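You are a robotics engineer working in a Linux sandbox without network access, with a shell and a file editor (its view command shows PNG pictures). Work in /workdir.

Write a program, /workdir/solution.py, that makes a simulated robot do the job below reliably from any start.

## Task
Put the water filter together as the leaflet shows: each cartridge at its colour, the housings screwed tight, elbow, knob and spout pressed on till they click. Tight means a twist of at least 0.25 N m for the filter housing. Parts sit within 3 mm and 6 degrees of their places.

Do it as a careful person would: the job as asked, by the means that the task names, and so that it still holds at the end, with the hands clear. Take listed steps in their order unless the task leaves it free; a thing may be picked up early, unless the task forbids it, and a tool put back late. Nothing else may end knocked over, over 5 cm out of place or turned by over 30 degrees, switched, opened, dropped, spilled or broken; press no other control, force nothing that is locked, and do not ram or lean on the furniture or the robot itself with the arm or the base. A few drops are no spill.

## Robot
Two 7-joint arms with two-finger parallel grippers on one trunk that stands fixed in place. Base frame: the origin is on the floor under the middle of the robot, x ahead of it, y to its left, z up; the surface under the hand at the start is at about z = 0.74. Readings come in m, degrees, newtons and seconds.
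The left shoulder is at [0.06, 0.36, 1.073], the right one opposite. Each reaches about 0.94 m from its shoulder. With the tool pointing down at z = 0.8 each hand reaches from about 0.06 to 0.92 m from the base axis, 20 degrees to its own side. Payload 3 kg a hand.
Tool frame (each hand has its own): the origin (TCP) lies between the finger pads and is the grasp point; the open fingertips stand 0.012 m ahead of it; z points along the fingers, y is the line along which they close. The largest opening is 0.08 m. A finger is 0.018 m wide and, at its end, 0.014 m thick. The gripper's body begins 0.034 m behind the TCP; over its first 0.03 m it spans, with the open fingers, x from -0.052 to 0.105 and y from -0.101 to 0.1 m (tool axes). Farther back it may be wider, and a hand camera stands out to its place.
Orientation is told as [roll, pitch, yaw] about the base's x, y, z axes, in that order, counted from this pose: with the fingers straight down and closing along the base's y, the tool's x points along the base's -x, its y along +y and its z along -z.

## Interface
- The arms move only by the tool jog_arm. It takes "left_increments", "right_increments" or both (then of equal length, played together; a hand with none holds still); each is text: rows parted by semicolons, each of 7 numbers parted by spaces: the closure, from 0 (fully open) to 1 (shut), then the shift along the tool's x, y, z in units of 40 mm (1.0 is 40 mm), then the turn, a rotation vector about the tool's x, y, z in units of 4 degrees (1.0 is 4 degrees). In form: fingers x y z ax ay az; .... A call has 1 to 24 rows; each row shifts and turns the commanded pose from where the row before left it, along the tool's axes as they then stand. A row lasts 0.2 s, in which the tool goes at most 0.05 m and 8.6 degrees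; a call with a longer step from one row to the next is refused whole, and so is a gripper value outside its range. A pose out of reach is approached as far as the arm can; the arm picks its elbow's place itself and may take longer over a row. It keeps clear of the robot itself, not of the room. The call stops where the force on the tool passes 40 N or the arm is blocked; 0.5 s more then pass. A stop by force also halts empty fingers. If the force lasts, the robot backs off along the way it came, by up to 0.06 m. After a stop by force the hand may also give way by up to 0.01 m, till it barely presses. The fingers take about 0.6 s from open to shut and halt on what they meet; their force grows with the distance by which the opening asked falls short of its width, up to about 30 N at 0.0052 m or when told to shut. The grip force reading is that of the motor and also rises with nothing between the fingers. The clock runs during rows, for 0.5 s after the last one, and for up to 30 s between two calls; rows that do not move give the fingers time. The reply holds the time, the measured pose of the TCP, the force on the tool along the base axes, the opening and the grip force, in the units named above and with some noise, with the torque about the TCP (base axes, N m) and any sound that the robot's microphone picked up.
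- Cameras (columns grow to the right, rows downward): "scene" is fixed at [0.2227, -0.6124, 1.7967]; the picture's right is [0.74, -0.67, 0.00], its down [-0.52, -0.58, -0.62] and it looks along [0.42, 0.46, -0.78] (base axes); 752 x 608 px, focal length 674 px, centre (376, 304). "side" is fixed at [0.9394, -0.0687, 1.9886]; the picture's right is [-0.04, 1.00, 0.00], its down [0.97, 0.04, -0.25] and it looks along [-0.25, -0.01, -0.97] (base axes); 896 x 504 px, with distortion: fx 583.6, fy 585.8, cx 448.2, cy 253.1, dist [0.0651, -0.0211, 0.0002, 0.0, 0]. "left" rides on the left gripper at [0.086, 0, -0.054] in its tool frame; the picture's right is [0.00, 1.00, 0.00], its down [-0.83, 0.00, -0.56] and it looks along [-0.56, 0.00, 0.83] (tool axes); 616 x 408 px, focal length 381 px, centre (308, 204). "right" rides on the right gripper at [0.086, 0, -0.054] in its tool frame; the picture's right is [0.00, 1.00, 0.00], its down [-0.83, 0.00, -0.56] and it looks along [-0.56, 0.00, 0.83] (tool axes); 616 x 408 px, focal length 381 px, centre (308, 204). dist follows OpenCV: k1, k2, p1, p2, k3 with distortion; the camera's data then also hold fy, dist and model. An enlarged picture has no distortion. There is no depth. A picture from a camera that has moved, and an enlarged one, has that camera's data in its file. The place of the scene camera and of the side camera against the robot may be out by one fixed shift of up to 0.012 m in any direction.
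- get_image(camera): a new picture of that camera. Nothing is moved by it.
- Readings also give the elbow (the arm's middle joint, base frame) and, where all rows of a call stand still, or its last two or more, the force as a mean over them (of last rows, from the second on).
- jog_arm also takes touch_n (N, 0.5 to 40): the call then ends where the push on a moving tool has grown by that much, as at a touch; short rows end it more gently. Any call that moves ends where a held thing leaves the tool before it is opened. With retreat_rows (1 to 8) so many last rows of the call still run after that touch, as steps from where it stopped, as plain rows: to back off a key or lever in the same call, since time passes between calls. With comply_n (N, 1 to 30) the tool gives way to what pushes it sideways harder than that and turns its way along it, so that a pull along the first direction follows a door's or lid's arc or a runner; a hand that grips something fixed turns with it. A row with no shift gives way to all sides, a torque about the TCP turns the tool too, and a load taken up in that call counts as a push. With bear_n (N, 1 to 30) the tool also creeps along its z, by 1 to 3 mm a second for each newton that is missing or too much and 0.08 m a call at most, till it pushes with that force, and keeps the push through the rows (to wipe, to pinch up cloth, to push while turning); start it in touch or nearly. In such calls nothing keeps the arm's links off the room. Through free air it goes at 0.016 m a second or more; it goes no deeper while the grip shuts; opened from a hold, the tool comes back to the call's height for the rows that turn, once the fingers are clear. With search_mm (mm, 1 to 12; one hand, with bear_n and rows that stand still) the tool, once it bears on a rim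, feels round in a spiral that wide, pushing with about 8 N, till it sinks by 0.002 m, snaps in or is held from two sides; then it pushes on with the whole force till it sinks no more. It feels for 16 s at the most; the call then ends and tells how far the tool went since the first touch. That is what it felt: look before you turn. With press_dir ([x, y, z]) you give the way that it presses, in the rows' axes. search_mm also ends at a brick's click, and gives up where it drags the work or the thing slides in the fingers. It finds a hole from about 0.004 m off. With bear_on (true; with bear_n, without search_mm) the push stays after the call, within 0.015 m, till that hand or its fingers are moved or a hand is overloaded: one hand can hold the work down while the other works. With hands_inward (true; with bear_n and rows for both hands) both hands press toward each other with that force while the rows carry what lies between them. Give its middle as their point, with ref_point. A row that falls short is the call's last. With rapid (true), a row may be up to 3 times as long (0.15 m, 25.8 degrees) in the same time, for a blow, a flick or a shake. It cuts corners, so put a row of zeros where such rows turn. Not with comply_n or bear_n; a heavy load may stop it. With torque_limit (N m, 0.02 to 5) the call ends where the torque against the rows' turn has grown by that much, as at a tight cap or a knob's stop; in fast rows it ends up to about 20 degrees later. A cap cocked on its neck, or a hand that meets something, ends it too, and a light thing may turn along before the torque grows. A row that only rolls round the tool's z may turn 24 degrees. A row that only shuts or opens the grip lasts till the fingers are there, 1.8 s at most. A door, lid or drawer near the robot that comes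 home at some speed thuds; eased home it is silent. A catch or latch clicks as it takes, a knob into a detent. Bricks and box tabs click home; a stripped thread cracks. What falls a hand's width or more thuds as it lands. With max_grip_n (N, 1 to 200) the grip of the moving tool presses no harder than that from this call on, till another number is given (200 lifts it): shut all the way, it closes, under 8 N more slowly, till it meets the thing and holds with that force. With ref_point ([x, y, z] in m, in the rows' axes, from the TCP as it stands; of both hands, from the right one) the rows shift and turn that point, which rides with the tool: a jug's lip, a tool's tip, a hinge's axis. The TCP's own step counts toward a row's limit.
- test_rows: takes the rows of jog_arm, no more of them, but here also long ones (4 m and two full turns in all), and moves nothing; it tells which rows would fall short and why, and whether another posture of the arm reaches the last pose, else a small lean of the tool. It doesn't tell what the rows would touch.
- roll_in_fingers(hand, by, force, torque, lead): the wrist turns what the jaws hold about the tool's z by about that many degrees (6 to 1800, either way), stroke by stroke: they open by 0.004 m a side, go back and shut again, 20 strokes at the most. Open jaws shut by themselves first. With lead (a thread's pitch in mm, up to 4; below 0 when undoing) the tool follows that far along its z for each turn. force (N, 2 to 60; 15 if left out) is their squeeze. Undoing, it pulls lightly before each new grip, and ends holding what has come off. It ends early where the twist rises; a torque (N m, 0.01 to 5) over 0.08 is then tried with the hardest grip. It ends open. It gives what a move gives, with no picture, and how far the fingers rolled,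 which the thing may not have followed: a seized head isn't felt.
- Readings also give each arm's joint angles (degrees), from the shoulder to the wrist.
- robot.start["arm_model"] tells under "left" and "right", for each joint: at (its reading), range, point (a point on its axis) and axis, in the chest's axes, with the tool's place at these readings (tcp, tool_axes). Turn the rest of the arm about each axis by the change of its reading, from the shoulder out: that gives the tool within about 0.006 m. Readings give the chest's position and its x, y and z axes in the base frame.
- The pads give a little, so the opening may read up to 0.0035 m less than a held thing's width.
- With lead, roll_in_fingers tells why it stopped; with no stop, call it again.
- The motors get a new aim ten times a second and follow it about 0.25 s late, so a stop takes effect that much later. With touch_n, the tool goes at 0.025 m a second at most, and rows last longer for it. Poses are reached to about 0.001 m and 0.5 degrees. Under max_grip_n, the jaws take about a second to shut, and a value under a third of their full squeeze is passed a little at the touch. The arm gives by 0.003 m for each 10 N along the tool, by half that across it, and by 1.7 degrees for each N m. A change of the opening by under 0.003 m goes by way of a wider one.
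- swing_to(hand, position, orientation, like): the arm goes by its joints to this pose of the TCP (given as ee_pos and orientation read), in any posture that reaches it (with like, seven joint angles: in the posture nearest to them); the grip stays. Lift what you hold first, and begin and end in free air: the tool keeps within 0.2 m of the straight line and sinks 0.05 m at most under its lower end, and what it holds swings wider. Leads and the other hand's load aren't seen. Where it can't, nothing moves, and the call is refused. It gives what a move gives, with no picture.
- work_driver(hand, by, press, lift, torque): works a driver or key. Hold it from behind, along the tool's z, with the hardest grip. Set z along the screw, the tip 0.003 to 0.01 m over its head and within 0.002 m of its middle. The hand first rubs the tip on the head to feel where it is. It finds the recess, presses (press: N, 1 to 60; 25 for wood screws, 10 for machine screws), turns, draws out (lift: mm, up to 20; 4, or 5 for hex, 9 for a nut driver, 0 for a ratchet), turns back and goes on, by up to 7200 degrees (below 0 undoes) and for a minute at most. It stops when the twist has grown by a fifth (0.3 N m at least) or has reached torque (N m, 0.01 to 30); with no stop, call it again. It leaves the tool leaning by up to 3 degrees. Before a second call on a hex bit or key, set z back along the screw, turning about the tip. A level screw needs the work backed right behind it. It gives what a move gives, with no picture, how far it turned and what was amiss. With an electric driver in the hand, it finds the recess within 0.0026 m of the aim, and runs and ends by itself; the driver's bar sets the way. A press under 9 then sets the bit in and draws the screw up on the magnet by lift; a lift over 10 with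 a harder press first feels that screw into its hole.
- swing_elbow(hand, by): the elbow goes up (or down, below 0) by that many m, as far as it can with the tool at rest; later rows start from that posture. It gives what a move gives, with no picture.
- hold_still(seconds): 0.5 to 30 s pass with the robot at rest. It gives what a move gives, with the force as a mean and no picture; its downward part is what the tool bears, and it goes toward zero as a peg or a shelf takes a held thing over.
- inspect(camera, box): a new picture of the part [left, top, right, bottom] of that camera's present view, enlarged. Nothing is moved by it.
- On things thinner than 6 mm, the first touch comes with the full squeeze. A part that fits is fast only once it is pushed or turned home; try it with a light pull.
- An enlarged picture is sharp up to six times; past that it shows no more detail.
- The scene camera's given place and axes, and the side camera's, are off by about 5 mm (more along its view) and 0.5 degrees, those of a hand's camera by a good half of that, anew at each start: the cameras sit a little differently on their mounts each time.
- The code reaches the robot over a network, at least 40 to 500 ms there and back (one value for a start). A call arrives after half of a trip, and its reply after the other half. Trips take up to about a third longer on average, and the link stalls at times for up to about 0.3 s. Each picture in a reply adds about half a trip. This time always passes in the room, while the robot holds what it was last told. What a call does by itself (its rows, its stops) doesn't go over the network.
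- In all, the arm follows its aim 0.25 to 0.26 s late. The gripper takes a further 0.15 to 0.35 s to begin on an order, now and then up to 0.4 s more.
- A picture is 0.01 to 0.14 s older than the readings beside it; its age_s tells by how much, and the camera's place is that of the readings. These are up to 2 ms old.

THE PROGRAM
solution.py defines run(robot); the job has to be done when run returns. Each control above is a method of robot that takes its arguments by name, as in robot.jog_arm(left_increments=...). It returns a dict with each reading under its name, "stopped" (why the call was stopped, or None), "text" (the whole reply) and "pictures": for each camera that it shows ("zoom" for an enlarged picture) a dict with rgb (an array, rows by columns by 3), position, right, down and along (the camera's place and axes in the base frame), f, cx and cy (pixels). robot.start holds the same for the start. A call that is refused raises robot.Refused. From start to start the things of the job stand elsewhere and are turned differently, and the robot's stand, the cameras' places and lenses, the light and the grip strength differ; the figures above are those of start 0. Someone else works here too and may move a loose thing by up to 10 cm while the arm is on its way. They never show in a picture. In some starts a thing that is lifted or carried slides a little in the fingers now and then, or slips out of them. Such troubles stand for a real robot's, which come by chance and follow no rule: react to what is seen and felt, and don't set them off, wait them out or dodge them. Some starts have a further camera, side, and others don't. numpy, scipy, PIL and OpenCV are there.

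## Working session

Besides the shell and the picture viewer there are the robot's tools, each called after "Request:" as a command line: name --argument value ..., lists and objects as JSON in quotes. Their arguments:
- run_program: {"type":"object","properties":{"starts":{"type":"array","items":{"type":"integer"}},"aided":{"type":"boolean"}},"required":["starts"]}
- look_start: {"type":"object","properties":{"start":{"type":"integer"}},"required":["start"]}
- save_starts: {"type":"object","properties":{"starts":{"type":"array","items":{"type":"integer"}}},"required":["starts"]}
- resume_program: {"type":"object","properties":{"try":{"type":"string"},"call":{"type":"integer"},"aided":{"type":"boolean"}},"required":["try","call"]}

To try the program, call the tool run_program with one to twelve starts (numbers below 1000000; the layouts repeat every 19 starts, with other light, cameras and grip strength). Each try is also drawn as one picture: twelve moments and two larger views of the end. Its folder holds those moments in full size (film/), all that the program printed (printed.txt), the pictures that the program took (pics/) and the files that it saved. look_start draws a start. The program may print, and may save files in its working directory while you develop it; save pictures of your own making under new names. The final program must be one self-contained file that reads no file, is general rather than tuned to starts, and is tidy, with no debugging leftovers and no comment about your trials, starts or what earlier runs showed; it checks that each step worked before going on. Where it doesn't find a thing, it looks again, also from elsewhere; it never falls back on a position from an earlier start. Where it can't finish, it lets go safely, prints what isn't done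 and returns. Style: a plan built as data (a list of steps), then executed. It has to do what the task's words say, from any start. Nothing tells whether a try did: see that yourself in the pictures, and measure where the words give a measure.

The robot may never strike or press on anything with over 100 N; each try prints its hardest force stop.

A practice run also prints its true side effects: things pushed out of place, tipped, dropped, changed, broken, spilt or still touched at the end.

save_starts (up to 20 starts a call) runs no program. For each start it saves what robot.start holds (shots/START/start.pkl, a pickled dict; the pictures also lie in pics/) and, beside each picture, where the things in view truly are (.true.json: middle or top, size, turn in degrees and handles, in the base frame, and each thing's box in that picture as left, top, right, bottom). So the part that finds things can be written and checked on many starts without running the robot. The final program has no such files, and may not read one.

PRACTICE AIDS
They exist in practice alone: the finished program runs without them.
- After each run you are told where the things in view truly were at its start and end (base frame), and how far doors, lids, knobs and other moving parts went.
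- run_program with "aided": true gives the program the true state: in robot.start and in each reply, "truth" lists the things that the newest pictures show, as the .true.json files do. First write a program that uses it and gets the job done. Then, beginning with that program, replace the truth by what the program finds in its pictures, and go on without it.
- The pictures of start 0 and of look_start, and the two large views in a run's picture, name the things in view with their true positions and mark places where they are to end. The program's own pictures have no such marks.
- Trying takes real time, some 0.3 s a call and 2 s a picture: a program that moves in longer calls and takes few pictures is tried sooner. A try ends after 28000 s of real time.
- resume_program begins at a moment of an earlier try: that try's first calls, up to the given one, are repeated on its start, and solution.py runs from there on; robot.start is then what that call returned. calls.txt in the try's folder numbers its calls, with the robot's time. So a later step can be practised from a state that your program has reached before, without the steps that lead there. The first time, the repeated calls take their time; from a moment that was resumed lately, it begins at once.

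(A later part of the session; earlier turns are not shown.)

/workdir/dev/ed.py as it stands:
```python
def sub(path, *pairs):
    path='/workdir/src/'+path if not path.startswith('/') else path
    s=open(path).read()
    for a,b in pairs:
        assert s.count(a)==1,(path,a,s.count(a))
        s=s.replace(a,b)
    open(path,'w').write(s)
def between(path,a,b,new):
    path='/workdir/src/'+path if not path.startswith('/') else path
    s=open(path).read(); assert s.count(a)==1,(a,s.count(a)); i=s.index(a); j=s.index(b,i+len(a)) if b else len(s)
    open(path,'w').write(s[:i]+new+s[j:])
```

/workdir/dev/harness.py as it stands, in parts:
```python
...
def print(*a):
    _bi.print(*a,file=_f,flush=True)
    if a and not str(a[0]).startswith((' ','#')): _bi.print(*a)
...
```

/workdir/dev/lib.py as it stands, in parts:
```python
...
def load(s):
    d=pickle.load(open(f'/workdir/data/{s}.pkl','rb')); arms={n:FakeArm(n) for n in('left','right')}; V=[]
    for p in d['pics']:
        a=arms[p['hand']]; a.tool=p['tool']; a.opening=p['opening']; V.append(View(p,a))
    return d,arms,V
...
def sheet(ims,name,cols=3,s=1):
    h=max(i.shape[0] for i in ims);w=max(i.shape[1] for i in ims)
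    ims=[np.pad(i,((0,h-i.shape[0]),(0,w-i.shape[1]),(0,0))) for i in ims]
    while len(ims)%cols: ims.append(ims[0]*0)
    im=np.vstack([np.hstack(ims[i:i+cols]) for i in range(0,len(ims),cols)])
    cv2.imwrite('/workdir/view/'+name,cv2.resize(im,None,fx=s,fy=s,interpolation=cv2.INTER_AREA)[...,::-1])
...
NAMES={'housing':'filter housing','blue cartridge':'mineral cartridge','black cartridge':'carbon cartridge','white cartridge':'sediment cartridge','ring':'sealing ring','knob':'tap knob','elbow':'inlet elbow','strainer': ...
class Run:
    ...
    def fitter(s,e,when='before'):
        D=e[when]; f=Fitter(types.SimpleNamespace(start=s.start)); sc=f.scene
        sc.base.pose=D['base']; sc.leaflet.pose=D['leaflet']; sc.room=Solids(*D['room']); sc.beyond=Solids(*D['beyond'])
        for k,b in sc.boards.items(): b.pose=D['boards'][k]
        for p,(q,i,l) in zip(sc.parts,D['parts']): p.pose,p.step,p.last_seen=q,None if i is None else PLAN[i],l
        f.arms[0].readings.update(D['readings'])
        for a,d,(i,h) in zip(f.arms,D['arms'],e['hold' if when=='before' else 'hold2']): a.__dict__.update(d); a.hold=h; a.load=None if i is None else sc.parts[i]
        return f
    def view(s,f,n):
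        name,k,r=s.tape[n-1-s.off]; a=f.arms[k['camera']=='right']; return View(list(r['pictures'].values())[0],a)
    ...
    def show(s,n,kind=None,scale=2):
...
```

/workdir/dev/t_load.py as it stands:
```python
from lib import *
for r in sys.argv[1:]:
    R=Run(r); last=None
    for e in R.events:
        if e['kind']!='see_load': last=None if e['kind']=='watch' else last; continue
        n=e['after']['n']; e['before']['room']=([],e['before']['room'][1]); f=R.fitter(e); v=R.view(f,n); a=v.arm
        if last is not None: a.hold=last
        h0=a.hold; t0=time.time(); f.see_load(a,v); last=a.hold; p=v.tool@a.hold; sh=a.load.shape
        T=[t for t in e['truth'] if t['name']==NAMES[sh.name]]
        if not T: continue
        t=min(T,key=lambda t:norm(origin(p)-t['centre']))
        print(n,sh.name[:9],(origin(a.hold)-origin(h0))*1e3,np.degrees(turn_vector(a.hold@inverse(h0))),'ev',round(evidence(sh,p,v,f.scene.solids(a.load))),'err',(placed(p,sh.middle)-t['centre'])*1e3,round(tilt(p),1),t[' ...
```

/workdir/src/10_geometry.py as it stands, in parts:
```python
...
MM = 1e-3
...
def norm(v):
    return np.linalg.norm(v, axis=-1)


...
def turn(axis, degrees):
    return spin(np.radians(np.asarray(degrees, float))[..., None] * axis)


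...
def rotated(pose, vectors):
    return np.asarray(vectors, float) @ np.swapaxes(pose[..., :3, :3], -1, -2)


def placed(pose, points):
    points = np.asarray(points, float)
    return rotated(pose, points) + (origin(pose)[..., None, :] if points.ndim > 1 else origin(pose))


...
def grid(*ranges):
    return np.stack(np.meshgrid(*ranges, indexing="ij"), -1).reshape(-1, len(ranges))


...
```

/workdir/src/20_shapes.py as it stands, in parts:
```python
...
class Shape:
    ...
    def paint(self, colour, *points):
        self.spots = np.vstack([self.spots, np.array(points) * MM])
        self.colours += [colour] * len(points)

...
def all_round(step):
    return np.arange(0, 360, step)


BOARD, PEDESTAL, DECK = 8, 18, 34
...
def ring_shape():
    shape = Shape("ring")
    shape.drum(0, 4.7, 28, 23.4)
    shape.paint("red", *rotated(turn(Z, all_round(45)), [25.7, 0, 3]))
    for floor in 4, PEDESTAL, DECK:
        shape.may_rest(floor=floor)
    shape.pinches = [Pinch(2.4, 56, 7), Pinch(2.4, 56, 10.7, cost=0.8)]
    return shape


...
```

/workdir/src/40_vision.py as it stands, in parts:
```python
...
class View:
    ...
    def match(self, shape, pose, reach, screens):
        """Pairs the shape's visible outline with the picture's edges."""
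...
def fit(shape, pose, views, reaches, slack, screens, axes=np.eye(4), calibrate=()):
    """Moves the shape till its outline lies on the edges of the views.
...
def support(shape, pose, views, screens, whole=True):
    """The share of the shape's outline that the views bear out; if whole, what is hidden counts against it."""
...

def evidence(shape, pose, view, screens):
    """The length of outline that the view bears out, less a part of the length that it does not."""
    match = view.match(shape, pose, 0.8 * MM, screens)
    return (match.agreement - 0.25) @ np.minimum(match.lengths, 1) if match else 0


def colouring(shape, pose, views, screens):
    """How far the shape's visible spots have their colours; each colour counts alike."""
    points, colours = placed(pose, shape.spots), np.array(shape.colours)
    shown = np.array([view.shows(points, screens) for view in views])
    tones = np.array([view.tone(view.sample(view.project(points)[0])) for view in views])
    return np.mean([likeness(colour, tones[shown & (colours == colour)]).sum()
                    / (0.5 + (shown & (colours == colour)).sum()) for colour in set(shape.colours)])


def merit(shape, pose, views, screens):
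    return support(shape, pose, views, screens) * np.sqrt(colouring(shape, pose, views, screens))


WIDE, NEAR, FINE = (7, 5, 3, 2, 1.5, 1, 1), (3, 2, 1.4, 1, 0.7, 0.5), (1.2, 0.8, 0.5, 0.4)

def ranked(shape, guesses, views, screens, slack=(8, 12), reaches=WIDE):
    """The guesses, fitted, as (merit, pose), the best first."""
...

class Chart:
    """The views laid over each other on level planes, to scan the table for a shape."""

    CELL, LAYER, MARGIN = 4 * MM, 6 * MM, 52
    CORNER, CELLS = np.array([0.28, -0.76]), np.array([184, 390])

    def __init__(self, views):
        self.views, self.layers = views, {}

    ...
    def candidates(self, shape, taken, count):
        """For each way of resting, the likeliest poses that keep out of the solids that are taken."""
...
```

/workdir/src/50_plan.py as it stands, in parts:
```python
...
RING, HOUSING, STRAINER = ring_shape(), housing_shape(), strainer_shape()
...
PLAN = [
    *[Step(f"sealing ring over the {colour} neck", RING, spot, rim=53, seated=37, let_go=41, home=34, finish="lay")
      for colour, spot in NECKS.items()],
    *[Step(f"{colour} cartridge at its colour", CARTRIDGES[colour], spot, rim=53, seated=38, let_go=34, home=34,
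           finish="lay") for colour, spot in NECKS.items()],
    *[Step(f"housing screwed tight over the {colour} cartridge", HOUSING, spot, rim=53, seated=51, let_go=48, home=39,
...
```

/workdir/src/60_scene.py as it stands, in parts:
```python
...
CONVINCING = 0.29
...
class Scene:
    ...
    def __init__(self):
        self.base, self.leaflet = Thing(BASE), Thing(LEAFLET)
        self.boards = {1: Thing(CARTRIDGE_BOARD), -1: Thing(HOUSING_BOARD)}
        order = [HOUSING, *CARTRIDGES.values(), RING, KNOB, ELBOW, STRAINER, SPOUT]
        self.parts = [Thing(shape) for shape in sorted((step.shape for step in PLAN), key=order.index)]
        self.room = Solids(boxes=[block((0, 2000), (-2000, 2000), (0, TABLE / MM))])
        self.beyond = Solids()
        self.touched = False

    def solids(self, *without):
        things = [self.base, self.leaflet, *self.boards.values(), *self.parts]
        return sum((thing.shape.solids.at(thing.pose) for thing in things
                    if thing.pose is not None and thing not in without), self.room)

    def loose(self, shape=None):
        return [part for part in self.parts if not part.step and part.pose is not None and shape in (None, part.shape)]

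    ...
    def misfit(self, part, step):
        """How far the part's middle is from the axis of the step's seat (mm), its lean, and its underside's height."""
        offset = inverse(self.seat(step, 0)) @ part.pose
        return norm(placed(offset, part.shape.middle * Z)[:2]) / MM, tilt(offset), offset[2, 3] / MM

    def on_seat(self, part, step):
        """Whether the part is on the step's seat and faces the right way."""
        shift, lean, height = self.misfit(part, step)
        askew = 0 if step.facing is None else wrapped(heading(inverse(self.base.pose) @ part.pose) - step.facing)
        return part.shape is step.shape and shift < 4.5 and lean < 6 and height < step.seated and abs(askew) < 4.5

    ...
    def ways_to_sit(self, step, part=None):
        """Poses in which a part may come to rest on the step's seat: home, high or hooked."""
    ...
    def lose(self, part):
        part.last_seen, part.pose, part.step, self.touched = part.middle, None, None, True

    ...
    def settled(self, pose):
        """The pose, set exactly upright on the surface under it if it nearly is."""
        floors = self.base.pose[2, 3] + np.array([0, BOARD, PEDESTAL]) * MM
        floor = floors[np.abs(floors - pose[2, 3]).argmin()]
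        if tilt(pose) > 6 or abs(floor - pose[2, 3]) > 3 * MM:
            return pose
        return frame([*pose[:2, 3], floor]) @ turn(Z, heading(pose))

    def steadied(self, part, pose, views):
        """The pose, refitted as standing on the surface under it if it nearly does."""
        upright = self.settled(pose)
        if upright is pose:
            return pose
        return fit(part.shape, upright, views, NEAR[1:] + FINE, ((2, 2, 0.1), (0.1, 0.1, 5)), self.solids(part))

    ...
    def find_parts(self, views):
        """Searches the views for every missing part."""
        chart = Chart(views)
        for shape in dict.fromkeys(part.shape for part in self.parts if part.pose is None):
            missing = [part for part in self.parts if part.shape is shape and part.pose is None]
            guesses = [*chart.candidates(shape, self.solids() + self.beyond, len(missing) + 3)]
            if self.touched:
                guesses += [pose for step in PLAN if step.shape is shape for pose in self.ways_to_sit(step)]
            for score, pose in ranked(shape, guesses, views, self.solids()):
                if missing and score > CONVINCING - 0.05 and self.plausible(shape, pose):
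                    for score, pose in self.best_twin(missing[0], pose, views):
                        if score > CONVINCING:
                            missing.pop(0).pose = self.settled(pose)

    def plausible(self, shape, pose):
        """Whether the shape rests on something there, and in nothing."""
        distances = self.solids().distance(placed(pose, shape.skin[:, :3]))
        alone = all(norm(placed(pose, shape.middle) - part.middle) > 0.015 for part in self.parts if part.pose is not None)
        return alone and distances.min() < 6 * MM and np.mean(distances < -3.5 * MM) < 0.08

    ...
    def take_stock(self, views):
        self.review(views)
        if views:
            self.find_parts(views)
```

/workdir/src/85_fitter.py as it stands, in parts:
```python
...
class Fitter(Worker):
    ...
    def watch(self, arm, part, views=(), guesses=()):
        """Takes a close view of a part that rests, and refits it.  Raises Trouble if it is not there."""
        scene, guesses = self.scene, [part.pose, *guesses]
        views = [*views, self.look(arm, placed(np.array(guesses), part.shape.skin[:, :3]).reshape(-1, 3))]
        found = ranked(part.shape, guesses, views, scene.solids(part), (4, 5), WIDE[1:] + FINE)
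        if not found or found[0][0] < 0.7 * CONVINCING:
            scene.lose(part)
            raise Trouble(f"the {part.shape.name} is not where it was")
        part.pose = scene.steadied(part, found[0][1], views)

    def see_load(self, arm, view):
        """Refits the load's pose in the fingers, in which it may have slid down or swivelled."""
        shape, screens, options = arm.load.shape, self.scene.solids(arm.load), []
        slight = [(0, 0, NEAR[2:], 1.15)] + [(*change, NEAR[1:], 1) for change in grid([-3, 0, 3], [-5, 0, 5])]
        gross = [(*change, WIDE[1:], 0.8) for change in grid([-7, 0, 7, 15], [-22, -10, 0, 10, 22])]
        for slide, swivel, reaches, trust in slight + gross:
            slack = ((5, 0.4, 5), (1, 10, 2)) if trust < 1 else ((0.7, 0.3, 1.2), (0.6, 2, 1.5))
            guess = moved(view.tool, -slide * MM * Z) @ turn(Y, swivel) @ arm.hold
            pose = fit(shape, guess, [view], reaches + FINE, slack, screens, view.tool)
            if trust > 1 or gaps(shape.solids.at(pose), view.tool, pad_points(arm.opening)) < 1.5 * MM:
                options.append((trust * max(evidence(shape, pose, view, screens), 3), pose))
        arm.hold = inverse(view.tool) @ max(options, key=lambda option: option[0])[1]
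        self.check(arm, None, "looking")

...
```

```bash
cd /workdir; for s in 2 11 6; do dev/lg 014_start$s 0 3 | cut -c1-165 | grep -v "get_image\|swing" | awk '/^# (LEG|watch|carr)/||/^[a-z]/||/TOUCH|heard|touch_n: 3|max_grip/||/\(2,1.00\) \{touch_n: 4/{print}' | head -12; done; cd dev;  python - <<'E'
from lib import *
for r in '014_start2','014_start11','014_start6','012_start6':
    R=Run(r); first=True
    for e in R.events:
        if e['kind']=='watch': first=True
        if e['kind']=='see_load' and first:
            first=False; f=R.fitter(e,'after'); g=R.fitter(e); a=[a for a in f.arms if a.load][0]; b=[a for a in g.arms if a.load][0]
            if a.load.shape is RING: print(r,e['after']['n'],placed(b.hold,RING.middle)*1e3,placed(a.hold,RING.middle)*1e3,a.opening)
R=Run('014_start2'); ims=[R.show(68,'see_load',1)]
ims+=[R.show([e['after']['n'] for e in R.events if e['kind']=='watch'][1],'watch',1)]
R=Run('014_start11'); ims+=[R.show(68,'see_load',1),R.show([e['after']['n'] for e in R.events if e['kind']=='watch'][1],'watch',1)]
sheet(ims,'a.png',2,.9)
E
```

```text
# LEG ring [669.3 376.4 760.3] tilt 0 -> home left p0 a-10 t10 r-20/-10 c0.5
# watch ring [669.1 376.6 758. ] err [0.1 -0.4 0.3] tilt 0.0/0 hd -0/91.0
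 55 t101 l (1,1.00) {max_grip_n: 200} [671. 377. 767.5] [0.2,10.0,-19.9] F [0.08,-0.07,-0.23] M [0.0,0.0,0.01] w 0.0542 
 67 t118 l (2,1.00) {touch_n: 3} [696. 213. 793.4] [0.9,11.6,-9.1] F [-0.1,-0.6,0.6] M [0.01,-0.02,-0.01] w 0.0542 
 69 t120 l (1,1.00) {touch_n: 4} [696.2 213.7 791.1] [0.9,11.6,-9.1] F [0.0,-0.6,0.3] M [0.0,-0.01,0.0] w 0.0538 ["r1 TOUCH
# watch ring [692.4 213.4 786.2] err [-2.2 0.2 12.3] tilt 24.5/0 hd 135/99.0
# carried ring (array([3.4,24.5,46.2]),np.False_)
# LEG ring [691.8 214.2 788.3] tilt 24 -> home left p0 a-10 t15 r-45/-10 c0.5
# watch ring [693.9 213.7 778.3] err [-0.8 0.2 4.5] tilt 21.1/0 hd 136/99.0
 83 t138 l (1,0.15) {touch_n: 8} [692.1 215.1 788.6] [1.2,-11.0,-44.4] F [0.2,0.1,0.1] M [-0.02,0.02,0.0] w 0.0679 ["r1 TOUCH
 84 t140 l (1,1.00) {max_grip_n: 200} [691.7 215.3 788.4] [1.1,-10.9,-44.3] F [-1.09,1.38,2.12] M [-0.02,0.12,-0.01] w 0.0531 
 96 t155 l (2,1.00) {touch_n: 3} [692.2 213.9 805.7] [1.0,-7.3,-10.6] F [0.8,0.6,0.0] M [-0.02,0.0,-0.01] w 0.0532 ["r2 TOUCH
# LEG ring [720.4 242.9 761.4] tilt 0 -> home left p0 a0 t0 r80/-50 c0.2
# watch ring [720. 242.9 759.1] err [0. 0.9 1.4] tilt 0.0/0 hd 0/93.0
 54 t104 l (1,1.00) {max_grip_n: 200} [719.5 242.9 768.4] [0.0,-0.2,79.7] F [0.2,-0.08,-0.04] M [-0.01,0.01,0.0] w 0.0535 
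 67 t124 l (2,1.00) {touch_n: 3} [745.7 62.2 797. ] [-0.2,0.5,-49.8] F [0.4,0.4,-0.2] M [0.02,0.0,0.02] w 0.0535 
# watch ring [744.9 64.2 779.1] err [-0.5 1.3 5.4] tilt 9.1/0 hd -180/-36.0
# carried ring (array([1.5,9.1,38.1]),np.False_)
# LEG ring [744.5 64.3 781.4] tilt 9 -> home left p1 a-10 t1 r-10/160 c0.9
# watch ring [745.5 63.4 774.8] err [0.1 0.5 1.1] tilt 9.1/0 hd -180/-36.0
 83 t145 l (1,1.00) {max_grip_n: 200} [745.6 62.8 788.5] [0.8,1.1,-9.6] F [0.05,-0.15,-0.14] M [-0.04,-0.01,-0.02] w 0.0545 
 97 t168 l (2,1.00) {touch_n: 3} [743.7 64.2 805.5] [0.5,1.1,160.4] F [1.1,-1.7,-0.4] M [0.02,-0.02,0.0] w 0.0545 ["r2 TOUCH
 105 t178 l (2,1.00) {touch_n: 3} [743.8 64.6 804.7] [0.9,1.6,160.3] F [0.6,-1.4,-0.5] M [0.01,0.0,0.01] w 0.0545 ["r2 TOUCH
 118 t194 l (2,1.00) {touch_n: 3} [744.2 64.7 801.5] [0.6,2.0,160.9] F [0.3,0.0,0.2] M [0.03,-0.01,-0.02] w 0.0545 
# LEG ring [711.1 223. 761.2] tilt 0 -> home left p0 a0 t0 r70/-30 c0.2
# watch ring [710.6 223.1 758.8] err [-0.4 0.1 1.2] tilt 0.0/0 hd 0/92.0
 55 t95 l (1,1.00) {max_grip_n: 200} [710.9 223.9 768.4] [0.0,0.0,70.0] F [0.13,-0.18,-0.09] M [-0.01,0.0,0.0] w 0.0545 
 68 t112 l (2,1.00) {touch_n: 3} [746. 63.2 797.6] [0.1,0.2,-29.7] F [-0.1,-0.7,-0.5] M [-0.02,0.01,0.0] w 0.0545 
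# watch ring [745.8 63.6 776.2] err [-0.3 0.3 2.5] tilt 5.7/0 hd 0/-8.0
# carried ring (array([0.7,5.8,35.8]),np.False_)
# LEG ring [745.7 63.3 778.5] tilt 6 -> home left p1 a-10 t4 r71/160 c1.4
# watch ring [745.3 63.7 774.4] err [-0.8 0.4 0.7] tilt 6.9/0 hd 0/-8.0
 84 t132 l (1,1.00) {max_grip_n: 200} [746.1 63.9 788. ] [0.8,3.3,70.8] F [-0.19,-0.15,0.13] M [0.0,-0.01,-0.04] w 0.0538 
 99 t155 l (2,1.00) {touch_n: 3} [743.9 62.4 800.7] [0.4,4.4,160.2] F [-0.6,-0.8,-0.1] M [0.0,0.02,0.01] w 0.0538 
# watch ring [744.6 61.8 774.1] err [-0.4 -0.2 0.4] tilt 0.5/0 hd 0/82.0
# carried ring (array([0.9,0.6,33.8]),True)
014_start2 59 [0.4 0.  7.4] [0.8 0.1 4.7] 0.0542
014_start2 88 [-0.3  0.   8.1] [-1.9  0.1 10.3] 0.0531
014_start11 59 [-0.1  0.   7. ] [0.6 0.5 4.6] 0.0535
014_start11 89 [ 0.4 -0.  11.4] [1.3 0.4 9. ] 0.0545
014_start6 59 [0.9 0.  7.2] [1.1 0.3 6.8] 0.0545
014_start6 90 [ 0.1  0.  11.3] [0.3 0.2 9.7] 0.0538
012_start6 57 [-0.8  0.   8.6] [-2.6 -0.1  9.8] 0.0541
012_start6 98 [1.4 0.  5.5] [-0.9 -0.1  8.6] 0.0536
012_start6 119 [0.4 0.  8.7] [ 0.8 -0.1  8.6] 0.0545
012_start6 143 [0.5 0.  5.9] [-2.4 -0.1  5.7] 0.0533
```

View /workdir/view/a.png

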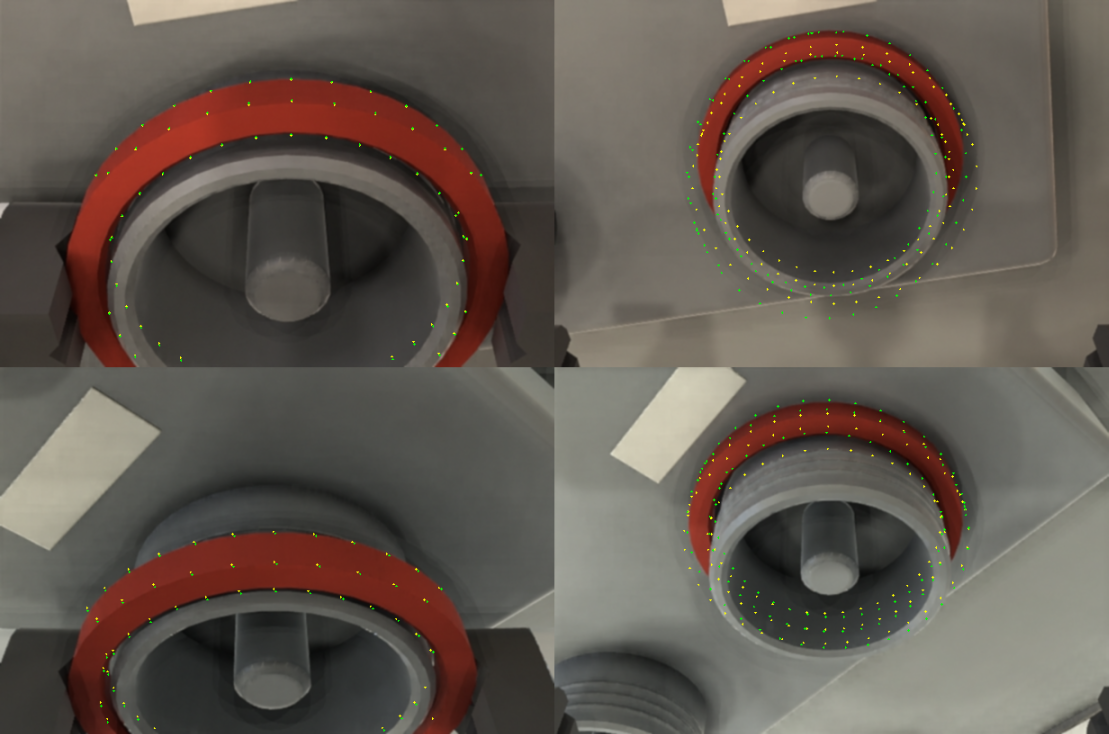

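```bash
cd /workdir/dev; python - <<'E'
from ed import *
sub('20_shapes.py',('''    shape.paint("red", *rotated(turn(Z, all_round(45)), [25.7, 0, 3]))
''','''    for start, radius, height in (0, 24.4, 1), (15, 27, 3.7), (30, 27, 1), (45, 24.4, 3.7):
        shape.paint("red", *rotated(turn(Z, start + all_round(60)), [radius, 0, height]))
'''))
between('40_vision.py','def evidence(','def colouring(','')
between('40_vision.py','def merit(','WIDE, NEAR','''def merit(shape, pose, views, screens, whole=True):
    return support(shape, pose, views, screens, whole) * np.sqrt(colouring(shape, pose, views, screens))


def evidence(shape, pose, views, screens):
    """To choose between nearby poses: the length of outline that is borne out, less a part of what is not."""
    matches = filter(None, (view.match(shape, pose, 0.8 * MM, screens) for view in views))
    length = sum((match.agreement - 0.25) @ np.minimum(match.lengths, 1) for match in matches)
    return max(length, 2) * (0.2 + colouring(shape, pose, views, screens)) ** 2


''')
sub('40_vision.py',('class Chart:','''def likeliest(shape, guesses, views, screens, slack):
    """The best of nearby guesses, fitted, and its merit by what can be seen of it."""
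    poses = [fit(shape, guess, views, WIDE[1:] + FINE, slack, screens) for guess in guesses]
    pose = max(poses, key=lambda pose: evidence(shape, pose, views, screens))
    return merit(shape, pose, views, screens, whole=False), pose


class Chart:'''))
sub('85_fitter.py',
('''        found = ranked(part.shape, guesses, views, scene.solids(part), (4, 5), WIDE[1:] + FINE)
        if not found or found[0][0] < 0.7 * CONVINCING:
''','''        score, pose = likeliest(part.shape, guesses, views, scene.solids(part), (2.5, 3))
        if score < 0.7 * CONVINCING:
'''),('scene.steadied(part, found[0][1], views)','scene.steadied(part, pose, views)'),
('max(evidence(shape, pose, view, screens), 3)','evidence(shape, pose, [view], screens)'),
('grid([-3, 0, 3], [-5, 0, 5])','grid([-5, -2.5, 0, 2.5], [-5, 0, 5])'),('WIDE[1:], 0.8)','WIDE[1:], 0.7)'))
sub('60_scene.py',
('''            guesses = [*chart.candidates(shape, self.solids() + self.beyond, len(missing) + 3)]
            if self.touched:
                guesses += [pose for step in PLAN if step.shape is shape for pose in self.ways_to_sit(step)]
''','''            guesses = chart.candidates(shape, self.solids() + self.beyond, len(missing) + 3)
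'''),
('        self.touched = False\n',''),
('part.last_seen, part.pose, part.step, self.touched = part.middle, None, None, True','part.last_seen, part.pose, part.step = part.middle, None, None'),
('np.array([0, BOARD, PEDESTAL])','np.array([0, BOARD, PEDESTAL, DECK])'),
('''    def plausible(''','''    def find_on_seats(self, views):
        """Searches the seats for every missing part."""
        for step in PLAN:
            missing = [part for part in self.parts if part.shape is step.shape and part.pose is None]
            if missing:
                score, pose = likeliest(step.shape, self.ways_to_sit(step), views, self.solids(), (2.5, 3))
                if score > 1.3 * CONVINCING and self.plausible(step.shape, pose):
                    missing[0].pose = self.settled(pose)

    def plausible('''),
('''        if views:
            self.find_parts(views)''','''        if views:
            self.find_parts(views)
            self.find_on_seats(views)'''),
('for part in self.parts if part.pose is not None)\n        return alone','for part in self.loose())\n        return alone'),
)
sub('/workdir/dev/t_load.py',('evidence(sh,p,v,','evidence(sh,p,[v],'))
E
cat > t_watch.py <<'E'
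from lib import *
for r in sys.argv[1:]:
    R=Run(r); prev=None
    for e in R.events:
        p0=prev; prev=e['kind']
        if e['kind']!='watch' or p0 not in('see_base',): continue
        n=e['after']['n']; e['before']['room']=([],e['before']['room'][1]); f=R.fitter(e); v=R.view(f,n); part=f.scene.parts[e['part']]; sh=part.shape
        step=min([s for s in PLAN if s.shape is sh],key=lambda s:f.scene.misfit(part,s)[0])
        f.look=lambda *a:v
        try: f.watch(v.arm,part,guesses=f.scene.ways_to_sit(step,part))
        except Trouble as t: print(n,t); continue
        T=[t for t in e['truth'] if t['name']==NAMES[sh.name]]
        t=min(T,key=lambda t:norm(part.middle-t['centre']))
        print(n,sh.name[:9],np.array(f.scene.misfit(part,step)),f.scene.on_seat(part,step),round(merit(sh,part.pose,[v],f.scene.solids(part),False),2),'err',(part.middle-t['centre'])*1e3,t['tilt'])
E
export OMP_NUM_THREADS=1; python t_watch.py 014_start2 014_start11 012_start6 014_start6 & python t_load.py 014_start2 014_start11 012_start6 > /tmp/o.txt; wait; grep "strainer\|^143\|^146\|^59\|^57" /tmp/o.txt
```

```text
73 ring [ 1.1 12.3 38.1] False 0.74 err [-0.  -0.9  4.3] 0
110 ring [ 0.9  0.1 34.1] True 0.76 err [ 0.2 -0.1  0.5] 0
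141 white car [ 0.9  0.1 34.1] True 0.42 err [-0.2  0.5  0.7] 0
169 housing [ 0.1  0.2 46.3] True 0.52 err [-0.6 -0.8 -2. ] 0
256 housing [ 0.2  0.5 43.5] True 0.6 err [-0.3  0.3 -0.7] 0
289 housing [ 0.3  0.1 37.7] True 0.64 err [-0.2  0.5 -1.5] 0
321 strainer [ 0.9  0.1 34. ] True 0.51 err [ 8.8  1.1 -8.8] 49
73 ring [ 0.8  0.1 34.1] True 0.76 err [0.3 0.3 1.5] 0
124 ring [ 1.   0.1 34.1] True 0.8 err [ 0.3 -0.   1.3] 0
152 white car [ 0.9  0.1 34.1] True 0.5 err [0.6 0.4 1.4] 0
183 housing [ 0.3  0.3 47. ] True 0.56 err [ 1.1  0.  -0.5] 0
273 housing [ 1.3  0.4 44.1] True 0.66 err [ 0.1  1.  -0.4] 0
352 housing [ 0.7  0.2 39.2] True 0.64 err [ 0.3  1.1 -0.3] 0
371 housing [ 1.1  0.2 37.9] True 0.65 err [ 1.   0.2 -0.6] 0
402 the strainer is not where it was
70 ring [ 1.3 23.2 46.6] False 0.83 err [0.1 0.2 0.7] 23
112 ring [ 1.8  8.1 50.7] False 0.59 err [ 0.4  6.3 -3. ] 3
131 ring [ 0.6  9.  38.8] False 0.67 err [-0.6  0.5  1.1] 0
153 ring [ 0.8  0.1 34. ] True 0.73 err [0.2 0.4 1.4] 0
74 ring [ 0.3 13.  38.1] False 0.6 err [-0.7  0.6  4.8] 0
105 ring [ 0.9  0.1 34.1] True 0.8 err [-0.3 -0.2  0.8] 0
155 white car [ 1.2  0.2 34.1] True 0.71 err [-0.9  0.1  1. ] 0
188 housing [ 0.3  0.1 47.3] True 0.54 err [ 0.4  1.2 -0.7] 0
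277 housing [ 0.7  0.4 44.3] True 0.65 err [ 0.1 -0.4 -0.7] 0
365 housing [ 0.5  0.4 41.1] True 0.65 err [ 0.3 -0.3 -0.9] 0
452 housing [ 1.1  0.4 38.9] True 0.68 err [-0.4 -0.5 -0.1] 0
468 housing [ 0.4  0.3 38.3] True 0.67 err [-0.1  0.1 -0.7] 0
499 strainer [ 3.3  0.1 34. ] True 0.52 err [-0.2 -0.1  0.7] 0
536 strainer [ 2.2  0.1 34. ] True 0.52 err [-1.9  0.9  0.7] 0
576 elbow [ 0.4  0.1 34. ] True 0.61 err [-0.3  0.7  0.2] 0
615 knob [ 2.   0.1 33.9] True 0.46 err [ 1.4  1.7 -3.5] 0
59 ring [-0.1  0.2 -2. ] [ 0.  -0.9  0. ] ev 31 err [ 1.   0.3 -1.2] 1.2 2 0.5
306 strainer [-2.9  0.1  2.1] [-0.  -4.6 -0.1] ev 12 err [ 1.5  1.5 -0.1] 4.5 0 0.3
310 strainer [ 0.2 -0.   0.1] [0.  0.4 0.1] ev 8 err [2.8 1.5 1. ] 22.6 27 0.4
316 strainer [ 0.2  0.  -0. ] [-0.   0.3 -0.1] ev 7 err [2.4 0.7 0.5] 23.1 27 0.4
59 ring [-0.5  0.3 -1.4] [ 0.1 -1.2  0. ] ev 20 err [ 0.3 -0.4  0.8] 1.3 1 0.5
388 strainer [-17.7   0.1  -4.2] [  0.1 -23.5   0.2] ev 7 err [ -4.7   9.3 -10. ] 23.7 1 0.4
391 strainer [-1.8  0.2  1.5] [0.  0.8 0.2] ev 6 err [ -4.5   5.1 -15. ] 5.1 18 0.4
397 strainer [ 1.8 -0.  -5.1] [-0.  -6.7 -0. ] ev 7 err [ -5.3   5.7 -10.3] 12.3 17 0.4
57 ring [-0.2 -0.  -2.5] [-0.7 -1.1 -0.1] ev 41 err [-0.1 -0.6  1.3] 1.3 2 0.6
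143 ring [-0. -0. -5.] [-0.7  0.3  0. ] ev 24 err [-0.4 -0.4  1.6] 0.5 2 0.5
146 ring [ 0.3  0.  -0.2] [-0.7  0.7  0.1] ev 34 err [-0.6 -0.2  1.6] 4.1 4 0.5
```

```bash
cd /workdir; wc -l src/*.py; cat build.sh; ls dev runs | head -80
```

```text
  207 src/10_geometry.py
  252 src/20_shapes.py
  219 src/30_arm.py
  282 src/40_vision.py
   41 src/50_plan.py
  167 src/60_scene.py
  265 src/70_planner.py
  168 src/80_worker.py
  255 src/85_fitter.py
 1856 total
#!/bin/bash
# build.sh [RESUME] [STEPS]
cd /workdir; cat src/*.py > solution.py
if [ "$1" != final ]; then echo "RESUME=${1:-None}; STEPS=${2:-None}" >> solution.py; cat dev/harness.py >> solution.py; fi
python -c "import ast;ast.parse(open('/workdir/solution.py').read())"
dev:
base.pkl
cal.pkl
ed.py
exp.sh
harness.py
lg
lib.py
meas.py
meas2.py
meas3.py
meas4.py
mkdata.py
replay.py
t1.py
t2.py
t_base.py
t_load.py
t_parts.py
t_plan.py
t_scene.py
t_show.py
t_show2.py
t_show3.py
t_watch.py

runs:
002_start0
003_start8
004_start12
005_start11
006_start11
007_start0
007_start1
007_start7
008_start10
008_start2
008_start3
008_start4
008_start5
008_start6
008_start8
008_start9
009_start11
009_start12
009_start13
009_start14
009_start15
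009_start16
009_start17
009_start18
011_start2
011_start6
012_start2
012_start6
013_start6
014_start11
014_start2
014_start6
015_start6
016_start6
```

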